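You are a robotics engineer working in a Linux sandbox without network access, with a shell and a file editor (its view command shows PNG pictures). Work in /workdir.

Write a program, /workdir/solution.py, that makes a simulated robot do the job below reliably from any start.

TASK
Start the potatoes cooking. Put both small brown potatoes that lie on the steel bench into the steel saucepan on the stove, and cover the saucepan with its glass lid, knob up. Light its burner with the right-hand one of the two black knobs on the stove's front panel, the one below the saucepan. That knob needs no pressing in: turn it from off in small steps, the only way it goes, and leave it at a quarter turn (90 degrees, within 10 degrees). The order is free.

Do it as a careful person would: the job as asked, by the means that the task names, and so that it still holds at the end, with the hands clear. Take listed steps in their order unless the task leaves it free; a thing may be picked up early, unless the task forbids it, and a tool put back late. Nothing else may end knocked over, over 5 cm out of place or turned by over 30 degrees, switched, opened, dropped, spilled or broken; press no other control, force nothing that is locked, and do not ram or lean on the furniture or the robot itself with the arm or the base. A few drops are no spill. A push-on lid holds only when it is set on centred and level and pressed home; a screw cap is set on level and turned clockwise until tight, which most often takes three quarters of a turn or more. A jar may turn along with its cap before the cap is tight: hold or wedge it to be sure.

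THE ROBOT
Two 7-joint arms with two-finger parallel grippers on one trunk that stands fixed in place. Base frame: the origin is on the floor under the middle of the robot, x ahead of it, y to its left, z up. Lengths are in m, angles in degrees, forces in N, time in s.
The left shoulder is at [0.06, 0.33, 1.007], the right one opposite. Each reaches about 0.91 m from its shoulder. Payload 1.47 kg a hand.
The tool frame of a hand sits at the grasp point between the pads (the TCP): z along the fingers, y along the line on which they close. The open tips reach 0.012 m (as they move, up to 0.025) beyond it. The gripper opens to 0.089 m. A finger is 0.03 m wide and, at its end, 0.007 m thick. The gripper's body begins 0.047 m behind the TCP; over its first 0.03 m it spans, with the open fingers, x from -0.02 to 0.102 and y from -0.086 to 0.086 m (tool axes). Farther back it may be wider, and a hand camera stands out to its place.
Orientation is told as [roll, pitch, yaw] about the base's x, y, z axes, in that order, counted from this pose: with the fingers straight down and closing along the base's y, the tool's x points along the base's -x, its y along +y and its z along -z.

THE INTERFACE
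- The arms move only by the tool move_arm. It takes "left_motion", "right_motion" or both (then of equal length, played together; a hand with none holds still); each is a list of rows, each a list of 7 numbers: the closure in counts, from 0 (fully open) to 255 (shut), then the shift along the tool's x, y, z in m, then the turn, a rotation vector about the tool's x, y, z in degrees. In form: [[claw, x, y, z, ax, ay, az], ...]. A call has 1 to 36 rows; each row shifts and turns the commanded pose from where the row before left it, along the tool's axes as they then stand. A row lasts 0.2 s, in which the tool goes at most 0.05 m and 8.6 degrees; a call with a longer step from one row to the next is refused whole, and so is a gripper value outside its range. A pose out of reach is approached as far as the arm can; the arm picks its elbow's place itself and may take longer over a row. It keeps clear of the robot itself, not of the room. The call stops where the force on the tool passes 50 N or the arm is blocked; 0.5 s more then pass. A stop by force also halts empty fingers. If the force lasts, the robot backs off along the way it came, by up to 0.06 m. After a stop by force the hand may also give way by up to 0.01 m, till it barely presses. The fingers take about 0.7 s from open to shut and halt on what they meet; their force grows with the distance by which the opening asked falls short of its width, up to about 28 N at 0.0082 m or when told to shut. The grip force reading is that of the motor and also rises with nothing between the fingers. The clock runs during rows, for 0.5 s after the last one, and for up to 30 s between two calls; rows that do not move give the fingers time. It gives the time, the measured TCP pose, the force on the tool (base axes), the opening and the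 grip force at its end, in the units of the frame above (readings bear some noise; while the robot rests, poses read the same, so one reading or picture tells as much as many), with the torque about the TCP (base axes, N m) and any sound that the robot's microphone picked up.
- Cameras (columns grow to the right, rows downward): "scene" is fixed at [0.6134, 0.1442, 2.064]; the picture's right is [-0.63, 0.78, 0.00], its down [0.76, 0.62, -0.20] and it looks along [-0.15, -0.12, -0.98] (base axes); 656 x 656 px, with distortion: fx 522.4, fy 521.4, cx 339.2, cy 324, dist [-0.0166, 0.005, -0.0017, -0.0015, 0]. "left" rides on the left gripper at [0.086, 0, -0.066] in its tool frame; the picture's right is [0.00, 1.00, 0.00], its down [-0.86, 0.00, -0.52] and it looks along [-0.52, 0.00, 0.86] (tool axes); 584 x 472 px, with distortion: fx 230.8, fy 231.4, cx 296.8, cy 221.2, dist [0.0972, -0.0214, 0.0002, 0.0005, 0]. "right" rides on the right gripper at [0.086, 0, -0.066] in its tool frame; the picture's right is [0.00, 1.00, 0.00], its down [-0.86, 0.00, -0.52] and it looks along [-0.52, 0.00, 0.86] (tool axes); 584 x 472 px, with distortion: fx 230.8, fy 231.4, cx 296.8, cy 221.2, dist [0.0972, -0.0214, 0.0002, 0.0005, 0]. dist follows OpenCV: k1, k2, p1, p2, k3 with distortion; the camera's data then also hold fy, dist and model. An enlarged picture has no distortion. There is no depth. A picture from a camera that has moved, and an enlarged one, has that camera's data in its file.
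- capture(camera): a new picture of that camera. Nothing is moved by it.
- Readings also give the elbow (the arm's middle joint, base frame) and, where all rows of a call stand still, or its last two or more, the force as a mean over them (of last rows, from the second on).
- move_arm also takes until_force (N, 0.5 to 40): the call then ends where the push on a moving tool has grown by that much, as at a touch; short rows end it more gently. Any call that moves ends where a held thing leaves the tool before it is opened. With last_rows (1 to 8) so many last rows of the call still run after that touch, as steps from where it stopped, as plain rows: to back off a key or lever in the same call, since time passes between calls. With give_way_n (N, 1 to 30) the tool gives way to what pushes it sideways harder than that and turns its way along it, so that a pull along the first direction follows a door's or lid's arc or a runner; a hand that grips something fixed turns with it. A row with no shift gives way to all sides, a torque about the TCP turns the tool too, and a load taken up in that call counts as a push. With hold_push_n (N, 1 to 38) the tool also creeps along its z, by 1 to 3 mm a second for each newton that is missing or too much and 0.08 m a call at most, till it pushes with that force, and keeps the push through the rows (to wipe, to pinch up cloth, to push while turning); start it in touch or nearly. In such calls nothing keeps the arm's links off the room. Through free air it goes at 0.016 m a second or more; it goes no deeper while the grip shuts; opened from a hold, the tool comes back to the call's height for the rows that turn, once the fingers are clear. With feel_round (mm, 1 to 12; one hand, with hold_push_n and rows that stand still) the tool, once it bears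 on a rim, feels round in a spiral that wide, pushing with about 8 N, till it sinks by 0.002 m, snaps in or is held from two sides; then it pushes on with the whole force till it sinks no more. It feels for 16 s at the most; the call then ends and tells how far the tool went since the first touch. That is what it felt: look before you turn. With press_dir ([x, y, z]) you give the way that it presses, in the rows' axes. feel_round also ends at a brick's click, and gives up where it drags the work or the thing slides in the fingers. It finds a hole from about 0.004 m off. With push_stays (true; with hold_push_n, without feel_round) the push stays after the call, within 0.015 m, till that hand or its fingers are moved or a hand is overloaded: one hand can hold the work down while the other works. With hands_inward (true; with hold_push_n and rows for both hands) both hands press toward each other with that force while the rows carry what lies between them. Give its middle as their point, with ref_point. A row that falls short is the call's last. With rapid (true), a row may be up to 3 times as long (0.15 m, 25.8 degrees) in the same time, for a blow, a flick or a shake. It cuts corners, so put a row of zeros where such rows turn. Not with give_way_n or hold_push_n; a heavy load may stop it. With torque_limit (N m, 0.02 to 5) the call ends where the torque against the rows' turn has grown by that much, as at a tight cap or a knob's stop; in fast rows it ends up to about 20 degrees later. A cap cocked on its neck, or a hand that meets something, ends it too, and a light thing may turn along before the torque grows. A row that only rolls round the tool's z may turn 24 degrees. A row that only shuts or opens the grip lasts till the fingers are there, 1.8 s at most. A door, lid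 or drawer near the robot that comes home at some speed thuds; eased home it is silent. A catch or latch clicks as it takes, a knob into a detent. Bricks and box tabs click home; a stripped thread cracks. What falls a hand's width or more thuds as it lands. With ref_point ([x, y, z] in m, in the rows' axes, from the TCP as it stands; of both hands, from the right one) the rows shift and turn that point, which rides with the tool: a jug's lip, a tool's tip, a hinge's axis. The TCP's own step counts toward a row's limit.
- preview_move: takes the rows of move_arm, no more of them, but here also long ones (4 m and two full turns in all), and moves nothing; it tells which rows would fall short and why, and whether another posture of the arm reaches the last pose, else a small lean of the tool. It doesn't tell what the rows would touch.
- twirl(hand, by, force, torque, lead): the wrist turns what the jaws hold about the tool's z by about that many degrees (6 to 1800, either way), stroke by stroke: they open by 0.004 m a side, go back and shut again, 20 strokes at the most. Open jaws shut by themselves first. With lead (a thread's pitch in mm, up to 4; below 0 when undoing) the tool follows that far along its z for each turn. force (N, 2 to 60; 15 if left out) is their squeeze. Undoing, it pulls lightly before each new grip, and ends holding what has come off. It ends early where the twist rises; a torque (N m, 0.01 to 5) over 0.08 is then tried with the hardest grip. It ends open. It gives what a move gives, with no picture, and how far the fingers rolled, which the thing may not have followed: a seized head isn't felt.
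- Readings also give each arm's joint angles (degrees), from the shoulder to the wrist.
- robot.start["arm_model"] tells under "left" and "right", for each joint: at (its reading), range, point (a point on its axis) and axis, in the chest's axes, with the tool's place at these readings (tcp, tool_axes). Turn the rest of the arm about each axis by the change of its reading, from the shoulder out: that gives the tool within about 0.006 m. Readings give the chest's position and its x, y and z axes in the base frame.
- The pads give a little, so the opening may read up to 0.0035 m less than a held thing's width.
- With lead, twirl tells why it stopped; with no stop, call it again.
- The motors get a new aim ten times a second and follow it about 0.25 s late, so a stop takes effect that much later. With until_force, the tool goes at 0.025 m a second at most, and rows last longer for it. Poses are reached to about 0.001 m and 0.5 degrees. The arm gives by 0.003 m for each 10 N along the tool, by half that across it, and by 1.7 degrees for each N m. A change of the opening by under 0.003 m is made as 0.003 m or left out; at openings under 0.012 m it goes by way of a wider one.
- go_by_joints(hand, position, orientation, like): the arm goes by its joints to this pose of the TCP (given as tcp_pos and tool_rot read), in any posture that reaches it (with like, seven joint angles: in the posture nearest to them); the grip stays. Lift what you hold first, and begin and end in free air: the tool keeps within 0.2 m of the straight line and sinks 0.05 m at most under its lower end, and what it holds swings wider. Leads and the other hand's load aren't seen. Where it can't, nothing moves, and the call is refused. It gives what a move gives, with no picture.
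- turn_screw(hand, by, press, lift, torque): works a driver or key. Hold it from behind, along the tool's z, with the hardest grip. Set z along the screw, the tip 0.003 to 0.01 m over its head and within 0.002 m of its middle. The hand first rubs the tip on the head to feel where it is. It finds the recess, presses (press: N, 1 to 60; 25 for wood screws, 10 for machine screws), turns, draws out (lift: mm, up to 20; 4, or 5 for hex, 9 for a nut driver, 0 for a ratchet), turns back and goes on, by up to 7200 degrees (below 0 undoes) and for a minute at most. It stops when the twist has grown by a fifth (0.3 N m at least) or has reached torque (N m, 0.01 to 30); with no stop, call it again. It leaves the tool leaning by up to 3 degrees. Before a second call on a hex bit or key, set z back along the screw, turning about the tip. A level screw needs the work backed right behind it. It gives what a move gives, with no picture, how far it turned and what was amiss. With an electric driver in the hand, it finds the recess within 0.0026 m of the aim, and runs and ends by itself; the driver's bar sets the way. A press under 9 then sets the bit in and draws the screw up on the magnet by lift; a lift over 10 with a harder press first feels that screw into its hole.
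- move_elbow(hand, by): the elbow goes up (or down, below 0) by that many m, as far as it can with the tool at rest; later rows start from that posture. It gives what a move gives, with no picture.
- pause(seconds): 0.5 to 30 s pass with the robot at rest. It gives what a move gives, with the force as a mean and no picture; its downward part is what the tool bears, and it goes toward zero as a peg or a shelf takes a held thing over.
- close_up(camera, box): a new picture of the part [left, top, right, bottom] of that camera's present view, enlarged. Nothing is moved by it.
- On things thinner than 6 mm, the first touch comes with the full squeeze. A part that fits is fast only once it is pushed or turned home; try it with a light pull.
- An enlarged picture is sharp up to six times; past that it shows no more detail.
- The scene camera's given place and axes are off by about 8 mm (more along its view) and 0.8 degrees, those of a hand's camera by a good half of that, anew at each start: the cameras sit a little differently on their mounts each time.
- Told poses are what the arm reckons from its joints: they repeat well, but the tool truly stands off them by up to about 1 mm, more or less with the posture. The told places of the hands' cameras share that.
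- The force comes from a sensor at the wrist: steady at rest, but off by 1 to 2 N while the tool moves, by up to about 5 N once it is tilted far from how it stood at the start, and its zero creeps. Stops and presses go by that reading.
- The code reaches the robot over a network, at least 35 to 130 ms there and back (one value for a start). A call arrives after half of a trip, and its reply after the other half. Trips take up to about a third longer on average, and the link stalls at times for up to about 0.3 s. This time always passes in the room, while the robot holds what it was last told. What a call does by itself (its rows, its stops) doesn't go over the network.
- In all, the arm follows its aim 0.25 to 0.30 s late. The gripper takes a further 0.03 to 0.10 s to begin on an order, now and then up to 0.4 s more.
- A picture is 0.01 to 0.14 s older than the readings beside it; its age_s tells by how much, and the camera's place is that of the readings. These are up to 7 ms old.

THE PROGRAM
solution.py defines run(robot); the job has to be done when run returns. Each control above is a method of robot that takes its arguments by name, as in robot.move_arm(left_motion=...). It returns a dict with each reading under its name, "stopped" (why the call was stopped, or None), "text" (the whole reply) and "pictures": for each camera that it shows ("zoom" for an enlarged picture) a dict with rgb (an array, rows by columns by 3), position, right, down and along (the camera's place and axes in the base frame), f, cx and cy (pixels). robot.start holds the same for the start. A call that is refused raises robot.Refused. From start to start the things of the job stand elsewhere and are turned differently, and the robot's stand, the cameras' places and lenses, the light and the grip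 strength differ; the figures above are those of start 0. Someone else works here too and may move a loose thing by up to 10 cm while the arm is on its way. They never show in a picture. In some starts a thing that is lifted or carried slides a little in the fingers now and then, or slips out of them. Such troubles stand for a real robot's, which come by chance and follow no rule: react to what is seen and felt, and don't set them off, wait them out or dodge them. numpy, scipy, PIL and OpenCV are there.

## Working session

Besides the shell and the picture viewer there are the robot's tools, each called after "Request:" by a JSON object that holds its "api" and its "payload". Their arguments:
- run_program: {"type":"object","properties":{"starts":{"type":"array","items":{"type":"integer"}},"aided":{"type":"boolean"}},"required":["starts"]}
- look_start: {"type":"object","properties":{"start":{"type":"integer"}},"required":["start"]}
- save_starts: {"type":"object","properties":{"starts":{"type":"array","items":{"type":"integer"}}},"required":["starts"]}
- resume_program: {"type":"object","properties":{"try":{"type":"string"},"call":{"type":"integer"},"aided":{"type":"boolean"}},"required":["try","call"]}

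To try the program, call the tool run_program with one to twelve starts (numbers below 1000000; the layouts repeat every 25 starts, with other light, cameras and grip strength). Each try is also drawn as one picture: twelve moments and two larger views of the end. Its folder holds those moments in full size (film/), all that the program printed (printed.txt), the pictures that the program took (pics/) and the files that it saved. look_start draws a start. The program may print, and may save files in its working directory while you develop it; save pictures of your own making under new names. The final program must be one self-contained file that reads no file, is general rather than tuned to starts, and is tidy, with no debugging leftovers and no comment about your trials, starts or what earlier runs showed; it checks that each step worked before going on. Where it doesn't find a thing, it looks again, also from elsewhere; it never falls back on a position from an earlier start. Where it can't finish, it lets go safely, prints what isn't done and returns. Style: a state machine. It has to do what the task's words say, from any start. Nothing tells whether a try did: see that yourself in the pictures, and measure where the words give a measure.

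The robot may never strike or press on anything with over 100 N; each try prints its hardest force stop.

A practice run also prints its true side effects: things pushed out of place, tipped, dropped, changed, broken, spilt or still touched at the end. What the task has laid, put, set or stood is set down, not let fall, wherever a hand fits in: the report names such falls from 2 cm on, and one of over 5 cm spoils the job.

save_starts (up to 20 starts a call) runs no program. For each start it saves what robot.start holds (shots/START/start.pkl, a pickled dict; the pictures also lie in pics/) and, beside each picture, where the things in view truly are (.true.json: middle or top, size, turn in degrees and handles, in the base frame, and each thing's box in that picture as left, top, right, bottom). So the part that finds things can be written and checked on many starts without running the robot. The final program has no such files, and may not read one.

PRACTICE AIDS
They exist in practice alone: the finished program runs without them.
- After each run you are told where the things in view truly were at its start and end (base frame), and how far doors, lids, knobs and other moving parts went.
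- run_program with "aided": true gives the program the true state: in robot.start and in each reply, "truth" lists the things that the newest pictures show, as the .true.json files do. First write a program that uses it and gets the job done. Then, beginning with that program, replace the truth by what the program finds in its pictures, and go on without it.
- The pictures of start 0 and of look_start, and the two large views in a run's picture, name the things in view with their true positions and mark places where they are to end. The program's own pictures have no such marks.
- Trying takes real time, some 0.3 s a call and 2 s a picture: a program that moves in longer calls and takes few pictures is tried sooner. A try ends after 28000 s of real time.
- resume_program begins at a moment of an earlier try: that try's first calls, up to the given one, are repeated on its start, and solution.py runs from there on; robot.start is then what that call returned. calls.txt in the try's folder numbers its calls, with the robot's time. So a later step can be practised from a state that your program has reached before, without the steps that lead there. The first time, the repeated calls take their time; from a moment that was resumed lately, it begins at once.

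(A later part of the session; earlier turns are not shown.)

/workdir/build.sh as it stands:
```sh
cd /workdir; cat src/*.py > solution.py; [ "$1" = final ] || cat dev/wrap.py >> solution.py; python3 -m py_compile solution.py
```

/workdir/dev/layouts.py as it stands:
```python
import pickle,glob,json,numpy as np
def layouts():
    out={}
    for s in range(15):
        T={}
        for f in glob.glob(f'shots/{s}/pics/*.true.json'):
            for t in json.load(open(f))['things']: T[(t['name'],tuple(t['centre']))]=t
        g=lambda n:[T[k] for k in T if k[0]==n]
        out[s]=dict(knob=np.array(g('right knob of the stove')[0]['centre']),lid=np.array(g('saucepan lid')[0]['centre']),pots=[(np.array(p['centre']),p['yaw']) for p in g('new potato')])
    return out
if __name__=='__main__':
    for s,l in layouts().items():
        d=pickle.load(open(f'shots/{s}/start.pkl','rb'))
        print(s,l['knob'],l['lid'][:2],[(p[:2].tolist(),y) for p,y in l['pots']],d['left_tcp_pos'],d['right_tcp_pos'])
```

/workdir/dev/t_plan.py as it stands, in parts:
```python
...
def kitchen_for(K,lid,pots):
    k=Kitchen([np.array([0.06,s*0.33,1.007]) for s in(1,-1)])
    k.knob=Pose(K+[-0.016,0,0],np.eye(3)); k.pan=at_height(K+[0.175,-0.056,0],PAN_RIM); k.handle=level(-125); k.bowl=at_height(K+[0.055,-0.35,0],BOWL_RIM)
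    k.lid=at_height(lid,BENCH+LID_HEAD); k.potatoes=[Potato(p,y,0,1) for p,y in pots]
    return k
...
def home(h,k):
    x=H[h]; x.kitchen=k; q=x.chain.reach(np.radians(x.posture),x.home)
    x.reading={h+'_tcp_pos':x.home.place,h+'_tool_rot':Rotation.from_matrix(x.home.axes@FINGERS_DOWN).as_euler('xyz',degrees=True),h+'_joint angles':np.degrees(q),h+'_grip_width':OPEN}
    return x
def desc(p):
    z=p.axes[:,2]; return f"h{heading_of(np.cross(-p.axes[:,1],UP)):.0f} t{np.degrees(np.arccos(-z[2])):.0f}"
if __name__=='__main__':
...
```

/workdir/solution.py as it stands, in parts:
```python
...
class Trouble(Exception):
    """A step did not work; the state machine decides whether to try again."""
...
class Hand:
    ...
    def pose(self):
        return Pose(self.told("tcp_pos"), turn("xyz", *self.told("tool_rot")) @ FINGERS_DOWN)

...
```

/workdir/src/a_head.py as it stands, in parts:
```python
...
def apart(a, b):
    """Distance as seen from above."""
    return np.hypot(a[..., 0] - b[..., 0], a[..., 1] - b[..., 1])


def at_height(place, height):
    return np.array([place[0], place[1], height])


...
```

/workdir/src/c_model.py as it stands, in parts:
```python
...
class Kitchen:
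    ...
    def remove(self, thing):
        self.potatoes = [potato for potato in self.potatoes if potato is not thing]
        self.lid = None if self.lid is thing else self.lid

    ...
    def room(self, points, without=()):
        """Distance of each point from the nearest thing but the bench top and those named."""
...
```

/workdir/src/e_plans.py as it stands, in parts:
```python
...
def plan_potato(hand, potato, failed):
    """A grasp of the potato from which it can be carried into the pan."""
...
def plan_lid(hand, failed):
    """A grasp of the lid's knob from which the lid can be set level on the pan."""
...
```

Request:
{"api": "run_program", "payload": {"starts": [52,55,56,58], "aided": true}}

```text
start 52: the program ran to its end; ended at 336 s after 156 calls; force stops 0; side effects: none; picture: runs/018_start52/film.png
truly, at the start (base frame, m): new potato middle [0.27, 0.078, 0.796], turned -105.0 degrees; saucepan middle [0.652, -0.124, 0.967], turned -125.0 degrees; new potato middle [0.332, -0.364, 0.796], turned -42.0 degrees; saucepan lid middle [0.411, 0.413, 0.809], turned 109.0 degrees; right knob of the stove middle [0.525, 0.0, 0.832], turned to 0.0 degrees (shut 0.0, open 160.0)
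truly, at the end (base frame, m): new potato middle [0.734, -0.05, 0.945], turned -67.0 degrees; saucepan middle [0.652, -0.124, 0.967], turned -125.0 degrees; new potato middle [0.691, -0.031, 0.943], turned 6.0 degrees; saucepan lid middle [0.699, -0.055, 1.034], turned 105.0 degrees; right knob of the stove middle [0.525, 0.0, 0.832], turned to 89.3 degrees (shut 0.0, open 160.0); wooden wok spatula middle [0.646, 0.239, 0.998], turned -106.0 degrees; right pan support middle [0.7, -0.056, 0.898], turned -90.0 degrees; wok middle [0.7, 0.35, 0.969], turned -90.0 degrees; left knob of the stove middle [0.525, 0.29, 0.832], turned to 0.0 degrees (shut 0.0, open 160.0); sliver of ginger middle [0.662, 0.264, 0.93], turned -64.0 degrees; chip of garlic middle [0.552, -0.33, 0.797], turned 166.0 degrees; sliver of ginger middle [0.689, 0.313, 0.923], turned 167.0 degrees; slice of ginger middle [0.702, 0.406, 0.923], turned -25.0 degrees; piece of spring onion middle [0.563, -0.33, 0.793], turned 148.0 degrees; piece of spring onion middle [0.573, -0.323, 0.792], turned -64.0 degrees; piece of spring onion middle [0.565, -0.339, 0.797], turned 53.0 degrees
truly, parts that move: right knob of the stove turns from 0 (shut) to 160 (open) degrees: 0 at the start, 0 to 89.6 on the way, 89.3 at the end; left knob of the stove turns from 0 (shut) to 160 (open) degrees: 0 at the start, 0 to 0 on the way, 0 at the end
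INJECT drop potato at [ 0.5569 -0.04    1.057 ]
[[0.27, 0.078, 0.796], [0.56, -0.027, 0.906]]
carry_potato: injected drop
INJECT drop lid at [ 0.3939 -0.0541  1.0926]
[[0.393, -0.057, 0.809]]
carry_lid: injected drop
All done.

start 55: the program ran to its end; ended at 327 s after 159 calls; force stops 0; side effects: none; picture: runs/018_start55/film.png
truly, at the start (base frame, m): new potato middle [0.407, -0.268, 0.796], turned -48.0 degrees; saucepan middle [0.702, -0.074, 0.967], turned -125.0 degrees; new potato middle [0.497, -0.289, 0.796], turned -71.0 degrees; saucepan lid middle [0.49, 0.165, 0.809], turned -166.0 degrees; right knob of the stove middle [0.575, 0.05, 0.832], turned to 0.0 degrees (shut 0.0, open 160.0)
truly, at the end (base frame, m): new potato middle [0.784, -0.009, 0.946], turned 59.0 degrees; saucepan middle [0.702, -0.073, 0.967], turned -125.0 degrees; new potato middle [0.739, 0.012, 0.943], turned -28.0 degrees; saucepan lid middle [0.75, -0.007, 1.033], turned -159.0 degrees; right knob of the stove middle [0.575, 0.05, 0.832], turned to 89.3 degrees (shut 0.0, open 160.0); wooden wok spatula middle [0.696, 0.289, 0.998], turned -106.0 degrees; left knob of the stove middle [0.575, 0.34, 0.832], turned to 0.0 degrees (shut 0.0, open 160.0); chip of garlic middle [0.602, -0.28, 0.797], turned 166.0 degrees; piece of spring onion middle [0.613, -0.28, 0.793], turned 148.0 degrees; piece of spring onion middle [0.615, -0.289, 0.797], turned 53.0 degrees; chip of garlic middle [0.599, -0.299, 0.794], turned -61.0 degrees; white bowl with a dark rim middle [0.63, -0.3, 0.81], turned -90.0 degrees; piece of spring onion middle [0.623, -0.273, 0.792], turned -64.0 degrees; piece of spring onion middle [0.632, -0.272, 0.792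], turned 40.0 degrees; piece of spring onion middle [0.615, -0.306, 0.796], turned -26.0 degrees; chip of garlic middle [0.607, -0.303, 0.79], turned -94.0 degrees
truly, parts that move: right knob of the stove turns from 0 (shut) to 160 (open) degrees: 0 at the start, 0 to 90.1 on the way, 89.3 at the end; left knob of the stove turns from 0 (shut) to 160 (open) degrees: 0 at the start, 0 to 0 on the way, 0 at the end; top drawer slides from 0 (shut) to 475 (open) mm: 0 at the start, 0 to 0 on the way, 0 at the end
INJECT drop potato at [0.6099 0.0254 1.0599]
[[0.407, -0.268, 0.796], [0.624, 0.019, 0.909]]
carry_potato: injected drop
INJECT drop lid at [ 0.4491 -0.007   1.0922]
[[0.449, -0.007, 0.809]]
carry_lid: injected drop
All done.

start 56: the program ran to its end; ended at 418 s after 173 calls; force stops 0; side effects: saucepan lid broken; saucepan lid was dropped, not set down; saucepan lid was let fall 6103 cm into its place; picture: runs/018_start56/film.png
truly, at the start (base frame, m): new potato middle [0.544, -0.062, 0.796], turned 17.0 degrees; saucepan middle [0.752, -0.124, 0.967], turned -125.0 degrees; new potato middle [0.571, -0.202, 0.796], turned -55.0 degrees; saucepan lid middle [0.452, 0.202, 0.809], turned -28.0 degrees; right knob of the stove middle [0.625, 0.0, 0.832], turned to 0.0 degrees (shut 0.0, open 160.0)
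truly, at the end (base frame, m): new potato middle [0.797, -0.016, 0.945], turned 18.0 degrees; saucepan middle [0.752, -0.124, 0.967], turned -125.0 degrees; new potato middle [0.84, -0.058, 0.943], turned -49.0 degrees; saucepan lid middle [7.8, -0.65, -59.978], turned 3.0 degrees; right knob of the stove middle [0.625, 0.0, 0.832], turned to 0.0 degrees (shut 0.0, open 160.0); left knob of the stove middle [0.625, 0.29, 0.832], turned to 0.0 degrees (shut 0.0, open 160.0); wooden wok spatula middle [0.746, 0.239, 0.998], turned -106.0 degrees
truly, parts that move: right knob of the stove turns from 0 (shut) to 160 (open) degrees: 0 at the start, 0 to 0 on the way, 0 at the end; left knob of the stove turns from 0 (shut) to 160 (open) degrees: 0 at the start, 0 to 0 on the way, 0 at the end
INJECT drop potato at [ 0.6572 -0.0268  1.0628]
[[0.674, -0.045, 0.909], [0.571, -0.202, 0.796]]
carry_potato: injected drop
INJECT drop lid at [ 0.493  -0.0525  1.0916]
[[7.8, -0.65, -59.978]]
carry_lid: injected drop
find_lid: the lid does not show on the bench
check_lid: the lid does not show where it should
find_lid: the lid does not show on the bench
check_lid: the lid does not show where it should
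find_lid: the lid does not show on the bench
check_lid: the lid does not show where it should
find_lid: the lid does not show on the bench
check_lid: the lid does not show where it should
find_lid: the lid does not show on the bench
check_lid: the lid does not show where it should
find_lid: the lid does not show on the bench
Not done: lid, knob

start 58: the program ran to its end; ended at 425 s after 176 calls; force stops 0; side effects: saucepan lid broken; saucepan lid was dropped, not set down; saucepan lid was let fall 6103 cm into its place; picture: runs/018_start58/film.png
truly, at the start (base frame, m): new potato middle [0.433, -0.371, 0.796], turned 97.0 degrees; saucepan middle [0.702, -0.124, 0.967], turned -125.0 degrees; new potato middle [0.316, -0.221, 0.796], turned -35.0 degrees; saucepan lid middle [0.482, 0.105, 0.809], turned -15.0 degrees; right knob of the stove middle [0.575, 0.0, 0.832], turned to 0.0 degrees (shut 0.0, open 160.0)
truly, at the end (base frame, m): new potato middle [0.781, -0.036, 0.945], turned 93.0 degrees; saucepan middle [0.702, -0.124, 0.967], turned -125.0 degrees; new potato middle [0.761, -0.083, 0.943], turned -146.0 degrees; saucepan lid middle [7.75, -0.65, -59.978], turned -16.0 degrees; right knob of the stove middle [0.575, 0.0, 0.832], turned to 0.0 degrees (shut 0.0, open 160.0); wooden wok spatula middle [0.696, 0.239, 0.998], turned -106.0 degrees; left knob of the stove middle [0.575, 0.29, 0.832], turned to 0.0 degrees (shut 0.0, open 160.0); wok middle [0.75, 0.35, 0.969], turned -90.0 degrees; chip of garlic middle [0.603, -0.366, 0.794], turned -31.0 degrees; chip of garlic middle [0.599, -0.349, 0.794], turned -61.0 degrees; sliver of ginger middle [0.712, 0.264, 0.93], turned -64.0 degrees; chip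 of garlic middle [0.602, -0.329, 0.797], turned 166.0 degrees; white bowl with a dark rim middle [0.63, -0.35, 0.81], turned -90.0 degrees; piece of spring onion middle [0.617, -0.378, 0.794], turned 126.0 degrees; piece of spring onion middle [0.615, -0.356, 0.796], turned -26.0 degrees; chip of garlic middle [0.607, -0.352, 0.79], turned -94.0 degrees
truly, parts that move: right knob of the stove turns from 0 (shut) to 160 (open) degrees: 0 at the start, 0 to 0 on the way, 0 at the end; left knob of the stove turns from 0 (shut) to 160 (open) degrees: 0 at the start, 0 to 0 on the way, 0 at the end
INJECT drop potato at [ 0.61   -0.1004  1.0614]
[[0.433, -0.371, 0.796], [0.588, -0.108, 0.906]]
carry_potato: injected drop
INJECT drop lid at [ 0.4465 -0.0548  1.0911]
[[7.75, -0.65, -59.978]]
carry_lid: injected drop
find_lid: the lid does not show on the bench
check_lid: the lid does not show where it should
find_lid: the lid does not show on the bench
check_lid: the lid does not show where it should
find_lid: the lid does not show on the bench
check_lid: the lid does not show where it should
find_lid: the lid does not show on the bench
check_lid: the lid does not show where it should
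find_lid: the lid does not show on the bench
check_lid: the lid does not show where it should
find_lid: the lid does not show on the bench
Not done: lid, knob
```

```bash
cd /workdir && cat > dev/inject_c.py <<'EOF'

# ---- dev fault injection C
_Job=Job; _pg=potato_grasps; MODE=[0]
def potato_grasps(hand,potato):
    g=_pg(hand,potato)
    if MODE[0]==1: g=[x for x in g if x.shallow]
    if MODE[0]==2: g=[x for x in g if x.shallow and (potato.place-x.pose.place)@x.pose.axes[:,2]>0.02]
    return g
class Job(_Job):
    def approach_potato(s):
        MODE[0]={1:1,3:2}.get(s.visits['take_potato']+1,0)
        return _Job.approach_potato(s)
    def free_potato(s):
        print('FREE w',s.right.width); r=_Job.free_potato(s); return r
    def release_potato(s):
        if s.visits['release_potato']==2: raise Trouble('injected')
        return _Job.release_potato(s)
    def turn_knob(s):
        global KNOB_GOAL
        KNOB_GOAL=50 if s.visits['turn_knob']==1 else 90
        try: return _Job.turn_knob(s)
        finally: KNOB_GOAL=90
EOF
cat src/*.py dev/inject_c.py dev/wrap.py > solution.py; python3 -m py_compile solution.py
```

```text
(no output)
```

Request:
{"api": "run_program", "payload": {"starts": [54,59,60,64], "aided": true}}

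```text
start 54: the program ran to its end; ended at 342 s after 164 calls; force stops 0; side effects: none; picture: runs/019_start54/film.png
truly, at the start (base frame, m): new potato middle [0.601, -0.02, 0.796], turned -34.0 degrees; saucepan middle [0.752, -0.174, 0.967], turned -125.0 degrees; new potato middle [0.424, -0.371, 0.796], turned 7.0 degrees; saucepan lid middle [0.491, 0.239, 0.809], turned -6.0 degrees; right knob of the stove middle [0.625, -0.05, 0.832], turned to 0.0 degrees (shut 0.0, open 160.0)
truly, at the end (base frame, m): new potato middle [0.813, -0.136, 0.945], turned 66.0 degrees; saucepan middle [0.752, -0.174, 0.967], turned -125.0 degrees; new potato middle [0.836, -0.081, 0.943], turned 43.0 degrees; saucepan lid middle [0.799, -0.106, 1.034], turned -51.0 degrees; right knob of the stove middle [0.625, -0.05, 0.832], turned to 89.3 degrees (shut 0.0, open 160.0); right pan support middle [0.8, -0.106, 0.898], turned -90.0 degrees; left knob of the stove middle [0.625, 0.24, 0.832], turned to 0.0 degrees (shut 0.0, open 160.0)
truly, parts that move: right knob of the stove turns from 0 (shut) to 160 (open) degrees: 0 at the start, 0 to 90 on the way, 89.3 at the end; left knob of the stove turns from 0 (shut) to 160 (open) degrees: 0 at the start, 0 to 0 on the way, 0 at the end
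FREE w 0.0391
FREE w 0.0384
release_potato: injected
All done.

start 59: the program ran to its end; ended at 352 s after 160 calls; force stops 0; side effects: none; picture: runs/019_start59/film.png
truly, at the start (base frame, m): new potato middle [0.251, -0.087, 0.796], turned 66.0 degrees; saucepan middle [0.652, -0.124, 0.967], turned -125.0 degrees; new potato middle [0.282, -0.423, 0.796], turned 178.0 degrees; saucepan lid middle [0.334, 0.442, 0.809], turned 9.0 degrees; right knob of the stove middle [0.525, 0.0, 0.832], turned to 0.0 degrees (shut 0.0, open 160.0); wooden wok spatula middle [0.646, 0.239, 0.998], turned -106.0 degrees; sliver of ginger middle [0.662, 0.264, 0.93], turned -64.0 degrees; left knob of the stove middle [0.525, 0.29, 0.832], turned to 0.0 degrees (shut 0.0, open 160.0)
truly, at the end (base frame, m): new potato middle [0.697, -0.032, 0.945], turned -25.0 degrees; saucepan middle [0.652, -0.124, 0.967], turned -125.0 degrees; new potato middle [0.745, -0.056, 0.943], turned -161.0 degrees; saucepan lid middle [0.7, -0.057, 1.033], turned 37.0 degrees; right knob of the stove middle [0.525, 0.0, 0.832], turned to 90.6 degrees (shut 0.0, open 160.0); wooden wok spatula middle [0.646, 0.239, 0.998], turned -106.0 degrees; right pan support middle [0.7, -0.056, 0.898], turned -90.0 degrees; wok middle [0.7, 0.35, 0.969], turned -90.0 degrees; left knob of the stove middle [0.525, 0.29, 0.832], turned to 0.0 degrees (shut 0.0, open 160.0); sliver of ginger middle [0.662, 0.264, 0.93], turned -64.0 degrees; chip of garlic middle [0.552, -0.33, 0.797], turned 166.0 degrees; sliver of ginger middle [0.689, 0.313, 0.923], turned 167.0 degrees; slice of ginger middle [0.702, 0.406, 0.923], turned -25.0 degrees; piece of spring onion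 middle [0.563, -0.33, 0.793], turned 148.0 degrees; piece of spring onion middle [0.573, -0.323, 0.792], turned -64.0 degrees; piece of spring onion middle [0.565, -0.339, 0.797], turned 53.0 degrees
truly, parts that move: right knob of the stove turns from 0 (shut) to 160 (open) degrees: 0 at the start, 0 to 90.9 on the way, 90.6 at the end; left knob of the stove turns from 0 (shut) to 160 (open) degrees: 0 at the start, 0 to 0 on the way, 0 at the end
FREE w 0.0396
FREE w 0.0392
release_potato: injected
All done.

start 60: the program ran to its end; ended at 348 s after 158 calls; force stops 0; side effects: none; picture: runs/019_start60/film.png
truly, at the start (base frame, m): new potato middle [0.466, -0.078, 0.796], turned 61.0 degrees; saucepan middle [0.752, -0.174, 0.967], turned -125.0 degrees; new potato middle [0.537, -0.409, 0.796], turned 129.0 degrees; saucepan lid middle [0.525, 0.345, 0.809], turned -173.0 degrees; right knob of the stove middle [0.625, -0.05, 0.832], turned to 0.0 degrees (shut 0.0, open 160.0)
truly, at the end (base frame, m): new potato middle [0.836, -0.114, 0.945], turned -42.0 degrees; saucepan middle [0.752, -0.174, 0.967], turned -125.0 degrees; new potato middle [0.835, -0.069, 0.943], turned -151.0 degrees; saucepan lid middle [0.799, -0.106, 1.034], turned 127.0 degrees; right knob of the stove middle [0.625, -0.05, 0.832], turned to 89.4 degrees (shut 0.0, open 160.0); right pan support middle [0.8, -0.106, 0.898], turned -90.0 degrees; left knob of the stove middle [0.625, 0.24, 0.832], turned to 0.0 degrees (shut 0.0, open 160.0)
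truly, parts that move: right knob of the stove turns from 0 (shut) to 160 (open) degrees: 0 at the start, 0 to 89.6 on the way, 89.4 at the end; left knob of the stove turns from 0 (shut) to 160 (open) degrees: 0 at the start, 0 to 0 on the way, 0 at the end
FREE w 0.0396
FREE w 0.0379
release_potato: injected
All done.

start 64: the program ran to its end; ended at 367 s after 169 calls; force stops 0; side effects: none; picture: runs/019_start64/film.png
truly, at the start (base frame, m): new potato middle [0.343, 0.04, 0.796], turned 98.0 degrees; saucepan middle [0.652, -0.074, 0.967], turned -125.0 degrees; new potato middle [0.463, -0.333, 0.796], turned 85.0 degrees; saucepan lid middle [0.386, 0.492, 0.809], turned -103.0 degrees; right knob of the stove middle [0.525, 0.05, 0.832], turned to 0.0 degrees (shut 0.0, open 160.0)
truly, at the end (base frame, m): new potato middle [0.737, 0.003, 0.945], turned 9.0 degrees; saucepan middle [0.652, -0.074, 0.967], turned -125.0 degrees; new potato middle [0.69, 0.018, 0.943], turned 31.0 degrees; saucepan lid middle [0.7, -0.006, 1.033], turned -100.0 degrees; right knob of the stove middle [0.525, 0.05, 0.832], turned to 89.4 degrees (shut 0.0, open 160.0); wooden wok spatula middle [0.646, 0.289, 0.998], turned -106.0 degrees; left knob of the stove middle [0.525, 0.34, 0.832], turned to 0.0 degrees (shut 0.0, open 160.0); wok middle [0.7, 0.4, 0.969], turned -90.0 degrees; sliver of ginger middle [0.662, 0.314, 0.93], turned -64.0 degrees; chip of garlic middle [0.552, -0.28, 0.797], turned 166.0 degrees; right pan support middle [0.7, -0.006, 0.898], turned -90.0 degrees; piece of spring onion middle [0.563, -0.28, 0.793], turned 148.0 degrees; white bowl with a dark rim middle [0.58, -0.3, 0.81], turned -90.0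 degrees; piece of spring onion middle [0.565, -0.289, 0.797], turned 53.0 degrees; piece of spring onion middle [0.573, -0.273, 0.792], turned -64.0 degrees; chip of garlic middle [0.549, -0.299, 0.794], turned -61.0 degrees
truly, parts that move: right knob of the stove turns from 0 (shut) to 160 (open) degrees: 0 at the start, 0 to 89.7 on the way, 89.4 at the end; left knob of the stove turns from 0 (shut) to 160 (open) degrees: 0 at the start, 0 to 0 on the way, 0 at the end
FREE w 0.0403
FREE w 0.0392
release_potato: injected
All done.
```

```bash
cd /workdir && cat > dev/t_mc.py <<'EOF'
exec(open('dev/t_plan.py').read().split("if __name__")[0])
import warnings; warnings.simplefilter('error')
seed=int(sys.argv[1]); rng=np.random.default_rng(seed)
for n in range(int(sys.argv[2])):
    K=np.array([rng.choice([.525,.575,.625]),rng.choice([-.05,0,.05]),.832])
    lid=K+[rng.uniform(-.22,-.085),rng.uniform(0.02,.52),0]
    pots=[]
    while len(pots)<2:
        p=at_height(K+[rng.uniform(-.285,-.02),rng.uniform(-.53,.18),0],.796)
        if apart(p,lid)>.12 and apart(p,K+[.055,-.35,0])>.085 and all(apart(p,q)>.055 for q,_ in pots): pots.append((p,rng.uniform(0,180)))
    k=kitchen_for(K,lid,pots); R=home('right',k); out=f'{seed}.{n} K{K[:2]} lid{(lid-K)[:2]}'
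    for _ in range(2):
        pot=max(k.potatoes,key=lambda potato: min(k.room(potato.place,[id(potato)]),0.07)); t0=time.time()
        try: g=plan_potato(R,pot,[]); r=desc(g.pose)+(' SHALLOW' if g.shallow else '')
        except Trouble: r='FAILPOT'
        out+=f' | {(pot.place-K)[:2]} {pot.heading:.0f} {r} {time.time()-t0:.0f}s'; k.remove(pot)
    L=home('left',k); t0=time.time()
    try: g=plan_lid(L,[]); r=desc(g.pose)
    except Trouble: r='FAILLID'
    print(out,'|',r,f'{time.time()-t0:.0f}s',flush=True)
EOF
for s in 1 2; do OMP_NUM_THREADS=1 timeout 1700 python3 dev/t_mc.py $s 110 > /tmp/mc_$s.txt 2>&1 & done; wait; cat /tmp/mc_?.txt | wc -l; grep -h -E "FAIL|SHALLOW|Error|Warn" /tmp/mc_?.txt
```

```text
Still running in the background as job /tmp/bash_jobs.1000/006f03935c6e (pid 5126).
```

```bash
cat /tmp/bash_jobs.1000/006f03935c6e/stdout; cat /tmp/mc_?.txt | grep -o " [0-9]*s" | sort -n | uniq -c | tail -8
```

```text
143
    try: g=plan_potato(R,pot,[]); r=desc(g.pose)+(' SHALLOW' if g.shallow else '')
RuntimeWarning: invalid value encountered in arccos
      2  13s
      2  14s
      2  15s
      1  18s
      1  24s
      1  27s
      1  40s
      1  63s
```

```bash
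cd /workdir && grep -h -E " (2[0-9]|[3-9][0-9])s" /tmp/mc_?.txt; wc -l /tmp/mc_?.txt; sed -i 's/np.arccos(-z\[2\])/np.arccos(np.clip(-z[2],-1,1))/' dev/t_plan.py; for s in 3 4; do OMP_NUM_THREADS=1 timeout 560 python3 dev/t_mc.py $s 110 > /tmp/mc_$s.txt 2>&1 & done; wait; cat /tmp/mc_[34].txt | wc -l; grep -h -E "FAIL|SHALLOW|Error|Warn" /tmp/mc_[34].txt
```

```text
1.10 K[0.525 0.05 ] lid[-0.196  0.218] | [-0.283 -0.344] 76 h-104 t30 27s | [-0.257 -0.08 ] 68 h68 t15 7s | h-90 t30 4s
1.21 K[0.625 0.   ] lid[-0.171  0.4  ] | [-0.278 -0.213] 67 h67 t15 8s | [-0.159 -0.439] 40 h-140 t15 63s | h-30 t45 1s
2.25 K[0.625 0.   ] lid[-0.19  0.49] | [-0.121 -0.417] 46 h36 t30 40s | [-0.243 -0.403] 55 h35 t15 24s | h-15 t45 2s
  104 /tmp/mc_1.txt
   39 /tmp/mc_2.txt
  143 total
69
```

```bash
cd /workdir && sh build.sh final && awk 'length>110{print FILENAME":"FNR": "length}' src/*.py; python3 -m pyflakes solution.py 2>&1 | head; python3 - <<'EOF'
import re,ast
s=open('solution.py').read(); t=ast.parse(s)
names=set()
for n in ast.walk(t):
    if isinstance(n,(ast.FunctionDef,ast.ClassDef)): names.add(n.name)
for n in t.body:
    if isinstance(n,ast.Assign): names|={x.id for x in n.targets if isinstance(x,ast.Name)}
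print([n for n in names if len(re.findall(r'\b'+n+r'\b',s))<2])
print(len(s.split('\n')),len(s))
for a in ('area','contrast','shallow','samples','posture'): print(a,len(re.findall(r'\.'+a+r'\b',s)))
EOF
sed -n '1,/def put_down/p' src/f_job.py
```

```text
src/d_hand.py:107: 117
src/d_hand.py:140: 111
src/e_plans.py:25: 115
src/f_job.py:90: 115
src/f_job.py:91: 111
src/f_job.py:358: 118
python3.13: No module named pyflakes
['run']
1422 67322
area 0
contrast 2
shallow 2
samples 5
posture 3
# ---------------------------------------------------------------- the state machine

def viewpoints(tilt, *stands):
    return [Pose(np.array(place), hand_axes(heading, tilt)) for place, heading in stands]


STOVE_VIEWS = viewpoints(62, ((0.50, -0.10, 1.17), 10), ((0.52, -0.26, 1.20), 35), ((0.50, 0.02, 1.20), -5))
POTATO_VIEWS = viewpoints(35, ((0.38, -0.36, 1.12), 0), ((0.38, 0.05, 1.12), 20), ((0.55, -0.48, 1.14), -10))
LID_VIEWS = viewpoints(35, ((0.36, 0.40, 1.12), 0), ((0.38, 0.05, 1.12), -20), ((0.40, -0.12, 1.14), -40))
PAN_VIEWS = viewpoints(50, ((-0.09, -0.04, 0.11), 20), ((-0.07, -0.07, 0.13), 35))       # from the pan
KNOB_VIEWS = viewpoints(62, ((-0.34, 0.10, -0.06), 10), ((-0.36, 0.16, -0.05), 0), ((-0.31, 0.04, -0.07), 20))
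BENCH_MIDDLE = np.array([0.47, -0.03, BENCH])
BENCH_SPAN = (0.29, 0.63)
MOST_VISITS = 20                                # to any one state
MOST_TROUBLES = 12

AFTER_TROUBLE = {"approach_potato": "find_potato", "take_potato": "find_potato", "free_potato": "find_potato",
                 "carry_potato": "count_potatoes", "release_potato": "count_potatoes",
                 "count_potatoes": "find_pan",
                 "find_lid": "check_lid", "approach_lid": "find_lid", "take_lid": "find_lid",
                 "carry_lid": "find_lid", "set_lid": "check_lid", "check_lid": "find_lid",
                 "retake_lid": "check_lid", "turn_knob": "check_knob"}


class Job:
    """Each state is a method that does one step, checks it and names the next state."""

    def __init__(self, robot):
        self.kitchen = Kitchen([])
        self.left, self.right = (Hand(robot, name, self.kitchen) for name in ("left", "right"))
        self.kitchen.shoulders = [self.left.chain.shoulder, self.right.chain.shoulder]
        self.visits = Counter()
        self.undone = ["potatoes", "lid", "knob"]
        self.delivered = 0                      # potatoes let go inside the pan
        self.potato = None                      # the one that is being fetched
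        self.grasp = None
        self.failed = []                        # grasps that did not work
        self.release = None                     # the pose for letting it go
        self.held_lid = None                    # the pose of the lid's knob in tool axes
        self.knob_angle = 0.0
        self.resume = None                      # the state to go on with once the hands are safe

    def in_turn(self, state, choices):
        """A different choice at each visit to a state."""
        return choices[(self.visits[state] - 1) % len(choices)]

    def finish(self, part):
        if part in self.undone:
            self.undone.remove(part)

    # the stove

    def see_pan(self, view, near, span, needed):
        """Note where a view shows the pan; a place near the known one is averaged with it."""
        pan, clarity = fit_pan(view, near, span)
        if clarity < needed:
            raise Trouble("the saucepan does not show where it should")
        known = self.kitchen.pan
        self.kitchen.pan = (pan + known) / 2 if known is not None and apart(pan, known) < 0.006 else pan

    def clear_view(self):
        self.left.go_home()
        self.see_lid(self.left.look(), BENCH_MIDDLE, BENCH_SPAN)
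        self.left.go_aside()
        return "find_pan"

    def find_pan(self):
        hand, kitchen = self.right, self.kitchen
        hand.go_home()
        views = [hand.look()]
        for pose in self.in_turn("find_pan", list(combinations(STOVE_VIEWS, 2))):
            hand.go(pose)
            views.append(hand.look())
        rough = find_pan(views[1:], (0.72, -0.05), (0.2, 0.3))
        hand.go(shifted(PAN_VIEWS[0], rough))
        self.see_pan(hand.look(), rough, 0.03, 0.33)
        kitchen.handle = find_handle(views[:2], kitchen.pan)
        kitchen.bowl = find_bowl(views, kitchen.pan + (-0.1, -0.3, 0), (0.2, 0.2))
        return "find_knobs"

    def find_knobs(self):
        hand, pan = self.right, self.kitchen.pan
        hand.go_home()
        hand.go(shifted(self.in_turn("find_knobs", KNOB_VIEWS), pan))
        view = hand.look()
        marks = []
        for rough in upright_marks(view, pan + (-0.2, 0.2, 0), 0.3)[:4]:
            marks += upright_marks(hand.look_closer(view, rough, 0.05), rough, 0.015)[:1]
        for right, left in product(marks, marks):
            if 0.2 < left[1] - right[1] < 0.4 and abs(left[0] - right[0]) < 0.06 and abs(right[1] - pan[1]) < 0.12:
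                self.kitchen.knob = Pose(at_height(right, KNOB_AXIS), turn("z", heading_of(left - right) - 90))
                return "find_potato"
        raise Trouble("the stove's two knobs do not show")

    # the potatoes

    def see_potatoes(self, view, near, span):
        """The potatoes that a view shows on the level of near, clear of the pan and the stove."""
        kitchen = self.kitchen
        loose = [id(potato) for potato in kitchen.potatoes] + ["lid", "knob"]
        return [potato for potato in find_potatoes(view, near, span)
                if potato.contrast > 0.3 and kitchen.room(potato.place, loose) > 0
                and apart(potato.place, kitchen.pan) > PAN_RADIUS]

    def see_fallen_potatoes(self, view):
        """The potatoes that a view shows on the stove's top, in front of the pan."""
        knob = self.kitchen.knob
        ledge = at_height(knob.place + knob.axes @ (0.08, -0.07, 0), STOVE_TOP + POTATO_HALF[2])
        return [potato for potato in self.see_potatoes(view, ledge, (0.11, 0.19))
                if KNOB_PANEL < (potato.place - knob.place) @ knob.axes[:, 0] < 0.13]

    def follow_potato(self, span):
        """Look for the chosen potato again and note where it is; give how far off it was, or None."""
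        old, kitchen = self.potato, self.kitchen
        others = [potato for potato in kitchen.potatoes if potato is not old]
        seen = [potato for potato in self.see_potatoes(self.right.look(), old.place, (span, span))
                if all(apart(potato.place, other.place) > 0.02 for other in others)]
        if not seen:
            return None
        self.potato = min(seen, key=lambda potato: apart(potato.place, old.place))
        kitchen.potatoes = others + [self.potato]
        return self.potato.place - old.place

    def find_potato(self):
        hand, kitchen = self.right, self.kitchen
        hand.go_home()
        hand.grip(OPEN)
        found, bench = [], BENCH_MIDDLE + POTATO_HALF[2] * UP
        for pose in [hand.home] + POTATO_VIEWS:
            hand.go(pose)
            view = hand.look()
            if pose is hand.home:
                self.see_lid(view, BENCH_MIDDLE, BENCH_SPAN)
                fallen = self.see_fallen_potatoes(view)
            found += [potato for potato in self.see_potatoes(view, bench, BENCH_SPAN)
                      if all(apart(potato.place, other.place) > 0.03 for other in found)]
            if len(found) >= max(2 - len(kitchen.in_pan), 1):
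                break
        else:
            found = found or fallen
        kitchen.potatoes = found
        if not found and max(self.delivered, len(kitchen.in_pan)) >= 2:
            self.finish("potatoes")
            return "find_lid"
        if not found:
            raise Trouble("no potato shows on the bench or the stove")
        self.potato = max(found, key=lambda potato: min(kitchen.room(potato.place, [id(potato)]), 0.07))
        hand.go_home()
        return "approach_potato"

    def approach_potato(self):
        hand = self.right
        grasp = plan_potato(hand, self.potato, self.failed)
        hand.grip(grasp.opening)
        hand.go(grasp.hover)
        shift = self.follow_potato(0.16)
        if shift is None:
            self.failed.append(grasp)
            raise Trouble("the potato does not show where it was")
        points = grasp.pose.place + hand_points(grasp.opening) @ grasp.pose.axes.T
        before, after = (self.kitchen.room(at, [id(self.potato)]).min() for at in (points, points + shift))
        if np.linalg.norm(shift) > 0.012 or after < min(before - 0.001, 0.007):
            return "approach_potato"
        self.grasp = grasp._replace(pose=shifted(grasp.pose, shift), hover=shifted(grasp.hover, shift))
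        return "take_potato"

    def take_potato(self):
        hand, grasp = self.right, self.grasp
        hand.follow([grasp.hover])
        if hand.feel(grasp.pose, 5) > 0.006:
            raise Trouble("the fingers met something on the way to the potato")
        shift = self.follow_potato(0.08)
        if shift is not None and np.linalg.norm(shift) > 0.007:
            hand.follow([grasp.hover])
            return "approach_potato"
        hand.grip(0)
        if not 0.025 < hand.width < 0.056:
            hand.grip(grasp.opening)
            raise Trouble("the fingers did not get the potato")
        hand.load = potato_points((self.potato.place - hand.pose.place) @ hand.pose.axes * (1, 0, 1))
        self.kitchen.remove(self.potato)
        if grasp.shallow:
            return "free_potato"
        hand.follow(potato_lift(hand.aim), 0.01)
        return "carry_potato"

    def free_potato(self):
        """Slide a potato that only the finger tips could reach to where it can be gripped well."""
        hand = self.right
        shift = potato_slide(hand, self.potato)
        hand.follow([raised(hand.aim, 0.002), shifted(hand.aim, shift + 0.002 * UP)], 0.006)
        hand.let_go(0.025)
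        hand.draw_back()
        return "find_potato"

    def carry_potato(self):
        hand = self.right
        plan = plan_release(hand, hand.here, pan_entries(hand, hand.width, hand.load), hand.body())
        if plan is None:
            raise Trouble("no way leads the potato into the pan")
        way, self.release = plan
        hand.follow(way.stops[1:])
        return "release_potato"

    def release_potato(self):
        hand, over, goal = self.right, self.right.aim, self.release
        if pan_has_moved(hand.look(), self.kitchen.pan):
            raise Trouble("the saucepan has moved")
        inward = heading_of(self.kitchen.pan - goal.place)
        for shift in [0.0] + [0.006 * level(inward + side) for side in (0, 90, -90)]:
            hand.feel(shifted(goal, shift), 4)
            if not hand.holds():
                raise Trouble("the potato has slipped out of the fingers")
            if hand.pose.place[2] - goal.place[2] < 0.010:
                hand.let_go(RELEASE_PLAY)
                self.delivered += 1
                hand.follow([over], 0.008)
                return "count_potatoes"
            hand.follow([over], 0.008)
        raise Trouble("the hand does not get down into the pan")

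    def count_potatoes(self):
        hand, kitchen = self.right, self.kitchen
        for pose in PAN_VIEWS:
            hand.go(shifted(pose, kitchen.pan))
            hand.grip(OPEN)
            view = hand.look()
            self.see_pan(view, kitchen.pan, 0.03, 0.3)
            floor = at_height(kitchen.pan, PAN_FLOOR + POTATO_HALF[2])
            seen = find_potatoes(hand.look_closer(view, floor, 0.14), floor, (0.11, 0.11))
            kitchen.in_pan = [potato for potato in seen if apart(potato.place, floor) < PAN_INSIDE - 0.008]
            if len(kitchen.in_pan) >= self.delivered:
                break
        if len(kitchen.in_pan) < 2 or self.delivered < 2:
            return "find_potato"
        kitchen.potatoes = []
        self.finish("potatoes")
        return "find_lid"

    # the lid

    def see_lid(self, view, near, span):
        """Note where a view shows the lid on the bench; tell whether it does."""
        head, clarity = find_lid(view, at_height(near, BENCH + LID_HEAD), span)
        if clarity > 0.58:
            self.kitchen.lid = head
        return clarity > 0.58

    def measure_lid(self, near, span=0.014):
        lid, clarity = fit_lid(self.left.look(), near, span)
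        if clarity < 0.8:
            raise Trouble("the lid does not show where it should")
        return lid

    def find_lid(self):
        hand = self.left
        self.right.go_aside()
        hand.go_home()
        hand.grip(OPEN)
        for pose in [hand.home] + LID_VIEWS:
            hand.go(pose)
            if self.see_lid(hand.look(), BENCH_MIDDLE, BENCH_SPAN):
                return "sight_pan"
        raise Trouble("the lid does not show on the bench")

    def sight_pan(self):
        """Place the pan once more, with the camera that is to guide the lid."""
        hand, pan = self.left, self.kitchen.pan
        hand.go_home()
        heading = heading_of(pan - hand.chain.shoulder) + self.in_turn("sight_pan", (0, 15, -15))
        hand.go(Pose(pan - 0.10 * level(heading) + 0.11 * UP, hand_axes(heading, 50)))
        self.see_pan(hand.look(), pan, 0.03, 0.25)
        hand.go_home()
        return "approach_lid"

    def approach_lid(self):
        hand, kitchen = self.left, self.kitchen
        grasp, planned = plan_lid(hand, self.failed), kitchen.lid
        hand.go(grasp.hover)
        view = hand.look()
        if not self.see_lid(view, planned, (0.14, 0.14)):
            raise Trouble("the lid is no longer there")
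        if apart(kitchen.lid, planned) > 0.012:
            return "approach_lid"
        self.grasp = lid_grasp(shifted(grasp.pose, kitchen.lid - planned))
        return "take_lid"

    def grip_lid(self):
        """Go in on the lid's knob, see that it is between the fingers, and grip it."""
        hand, kitchen = self.left, self.kitchen
        hand.follow([self.grasp.hover])
        if hand.feel(self.grasp.pose, 5) > 0.004:
            raise Trouble("the fingers met something on the way to the lid's knob")
        lid = self.measure_lid(kitchen.lid)
        if apart(lid.place, kitchen.lid) > 0.006:
            raise Trouble("the lid's knob is not between the fingers")
        hand.follow([shifted(hand.aim, at_height(lid.place - kitchen.lid, 0))])
        hand.grip(0)
        if not 0.030 < hand.width < 0.046:
            hand.grip(OPEN)
            raise Trouble("the fingers did not get the lid's knob")
        self.hold_lid(Pose(hand.pose.place + hand.pose.axes @ LID_HELD, lid.axes))

    def hold_lid(self, lid):
        tool = self.left.pose
        self.left.load = lid_points(lid, tool)
        self.held_lid = Pose((lid.place - tool.place) @ tool.axes, tool.axes.T @ lid.axes)

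    def lid_goal(self, axes):
        """The hand's pose, with these axes, that has the held lid's flange in the pan's mouth."""
        flange = self.held_lid.place - LID_HEAD * self.held_lid.axes[:, 2]
        return Pose(self.kitchen.pan - LID_SINK * UP - axes @ flange, axes)

    def take_lid(self):
        self.grip_lid()
        stops = lid_lift(self.kitchen, self.left.aim)
        self.kitchen.lid = None
        self.left.follow(stops, 0.01)
        return "carry_lid"

    def carry_lid(self):
        hand = self.left
        swing = heading_of(self.kitchen.pan - hand.chain.shoulder) - heading_of(hand.aim.axes[:, 2])
        way = way_to_seat(hand, hand.here, self.lid_goal(turn("z", swing) @ hand.aim.axes), hand.body())
        if way is None:
            raise Trouble("no way leads the lid to the pan")
        hand.follow(way.stops[1:])
        return "set_lid"

    def set_lid(self):
        hand = self.left
        for _ in range(4):
            self.hold_lid(self.measure_lid(hand.pose.place + hand.pose.axes @ self.held_lid.place))
            lean = np.cross((hand.pose.axes @ self.held_lid.axes)[:, 2], UP)
            goal = self.lid_goal(hand.pose.axes)
            if np.linalg.norm(lean) > 0.06:
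                goal = self.lid_goal(Rotation.from_rotvec(lean).as_matrix() @ hand.pose.axes)
            elif apart(goal.place, hand.pose.place) < 0.001:
                break
            over = over_rim(goal, hand.load)
            hand.follow([Pose(hand.aim.place + over.place - hand.pose.place,
                              over.axes @ hand.pose.axes.T @ hand.aim.axes)], 0.004)
        goal = shifted(hand.aim, at_height(goal.place, goal.place[2] - 0.004) - hand.pose.place)
        if hand.feel(goal, 6, 0.002) > 0.018 or not hand.holds():
            raise Trouble("the lid did not come down on the pan")
        hand.let_go(OPEN)
        hand.follow([lid_grasp(hand.aim).hover], 0.015)
        return "check_lid"

    def check_lid(self):
        hand, kitchen = self.left, self.kitchen
        seat = lid_seat(kitchen)
        pose = seat_poses(hand)[0]
        hand.grip(OPEN)
        hand.go(lid_grasp(pose).hover)
        lid = self.measure_lid(seat, 0.04)
        kitchen.lid = lid.place
        if lean_of(lid) < 1.6 and apart(lid.place, seat) < 0.005 or self.visits["check_lid"] > 4 and lean_of(lid) < 5:
            self.finish("lid")
            return "change_hands"
        kitchen.pan = kitchen.pan + 0.0007 * level(heading_of(lid.axes[:, 2]))
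        self.grasp = lid_grasp(shifted(pose, lid.place - seat))
        return "retake_lid"

    def retake_lid(self):
        self.grip_lid()
        self.kitchen.lid = None
        self.left.follow([raised(self.left.aim, 0.02)], 0.005)
        if self.visits["retake_lid"] == 3:
            raise Trouble("the lid does not seat where the pan was seen")
        return "set_lid"

    # the knob

    def change_hands(self):
        self.left.go_aside()
        self.right.go_home()
        return "check_knob"

    def check_knob(self):
        hand, knob = self.right, self.kitchen.knob
        for back, up in ((0.05, 0.015), (0.07, 0.04), (0.04, 0.0)):
            hand.go(raised(drawn_back(knob_pose(knob, 0), back), up))
            hand.grip(OPEN)
            zoom = hand.look_closer(hand.look(), knob.place, 0.035)
            self.knob_angle = knob_angle(zoom, knob)
            if self.knob_angle is not None:
                break
        else:
            raise Trouble("the knob's mark does not show")
        if abs(self.knob_angle - KNOB_GOAL) < 5:
            self.finish("knob")
            hand.go_home()
            return None
        if abs(self.knob_angle) < 3:
            self.knob_angle = 0.0
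            for mark in upright_marks(zoom, knob.place, 0.012)[:1]:
                self.kitchen.knob = Pose(at_height(mark, KNOB_AXIS), knob.axes)
        return "turn_knob"

    def turn_knob(self):
        hand, knob, start = self.right, self.kitchen.knob, self.knob_angle
        hand.grip(0.024)
        hand.go(drawn_back(knob_pose(knob, start), 0.025))
        if hand.feel(knob_pose(knob, start), 5) > 0.004:
            raise Trouble("the fingers met something on the way to the knob")
        hand.grip(0)
        unladen = hand.told("torque")
        for angle in np.linspace(start, KNOB_GOAL, int(abs(KNOB_GOAL - start) / 10.1) + 2)[1:]:
            free = hand.width > 0.005 and hand.glide([knob_pose(knob, angle)])
            if not free or np.linalg.norm(hand.told("torque") - unladen) > 1.2:
                hand.grip(0.022)
                raise Trouble("the knob does not follow the fingers")
        hand.grip(0.022)
        hand.follow([drawn_back(hand.aim, 0.04)], 0.01)
        return "check_knob"

    # when a step has not worked

    def after_trouble(self, state):
        """The state that follows when this one has not worked, or None to stop."""
        if state in ("take_potato", "take_lid"):
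            self.failed.append(self.grasp)
        if self.visits["make_safe"] >= MOST_TROUBLES:
            self.resume = "give_up"
        elif state != "make_safe":
            self.resume = AFTER_TROUBLE.get(state, state)
        return "make_safe" if self.visits["make_safe"] < MOST_TROUBLES + 4 else None

    def put_down(self, hand):
```

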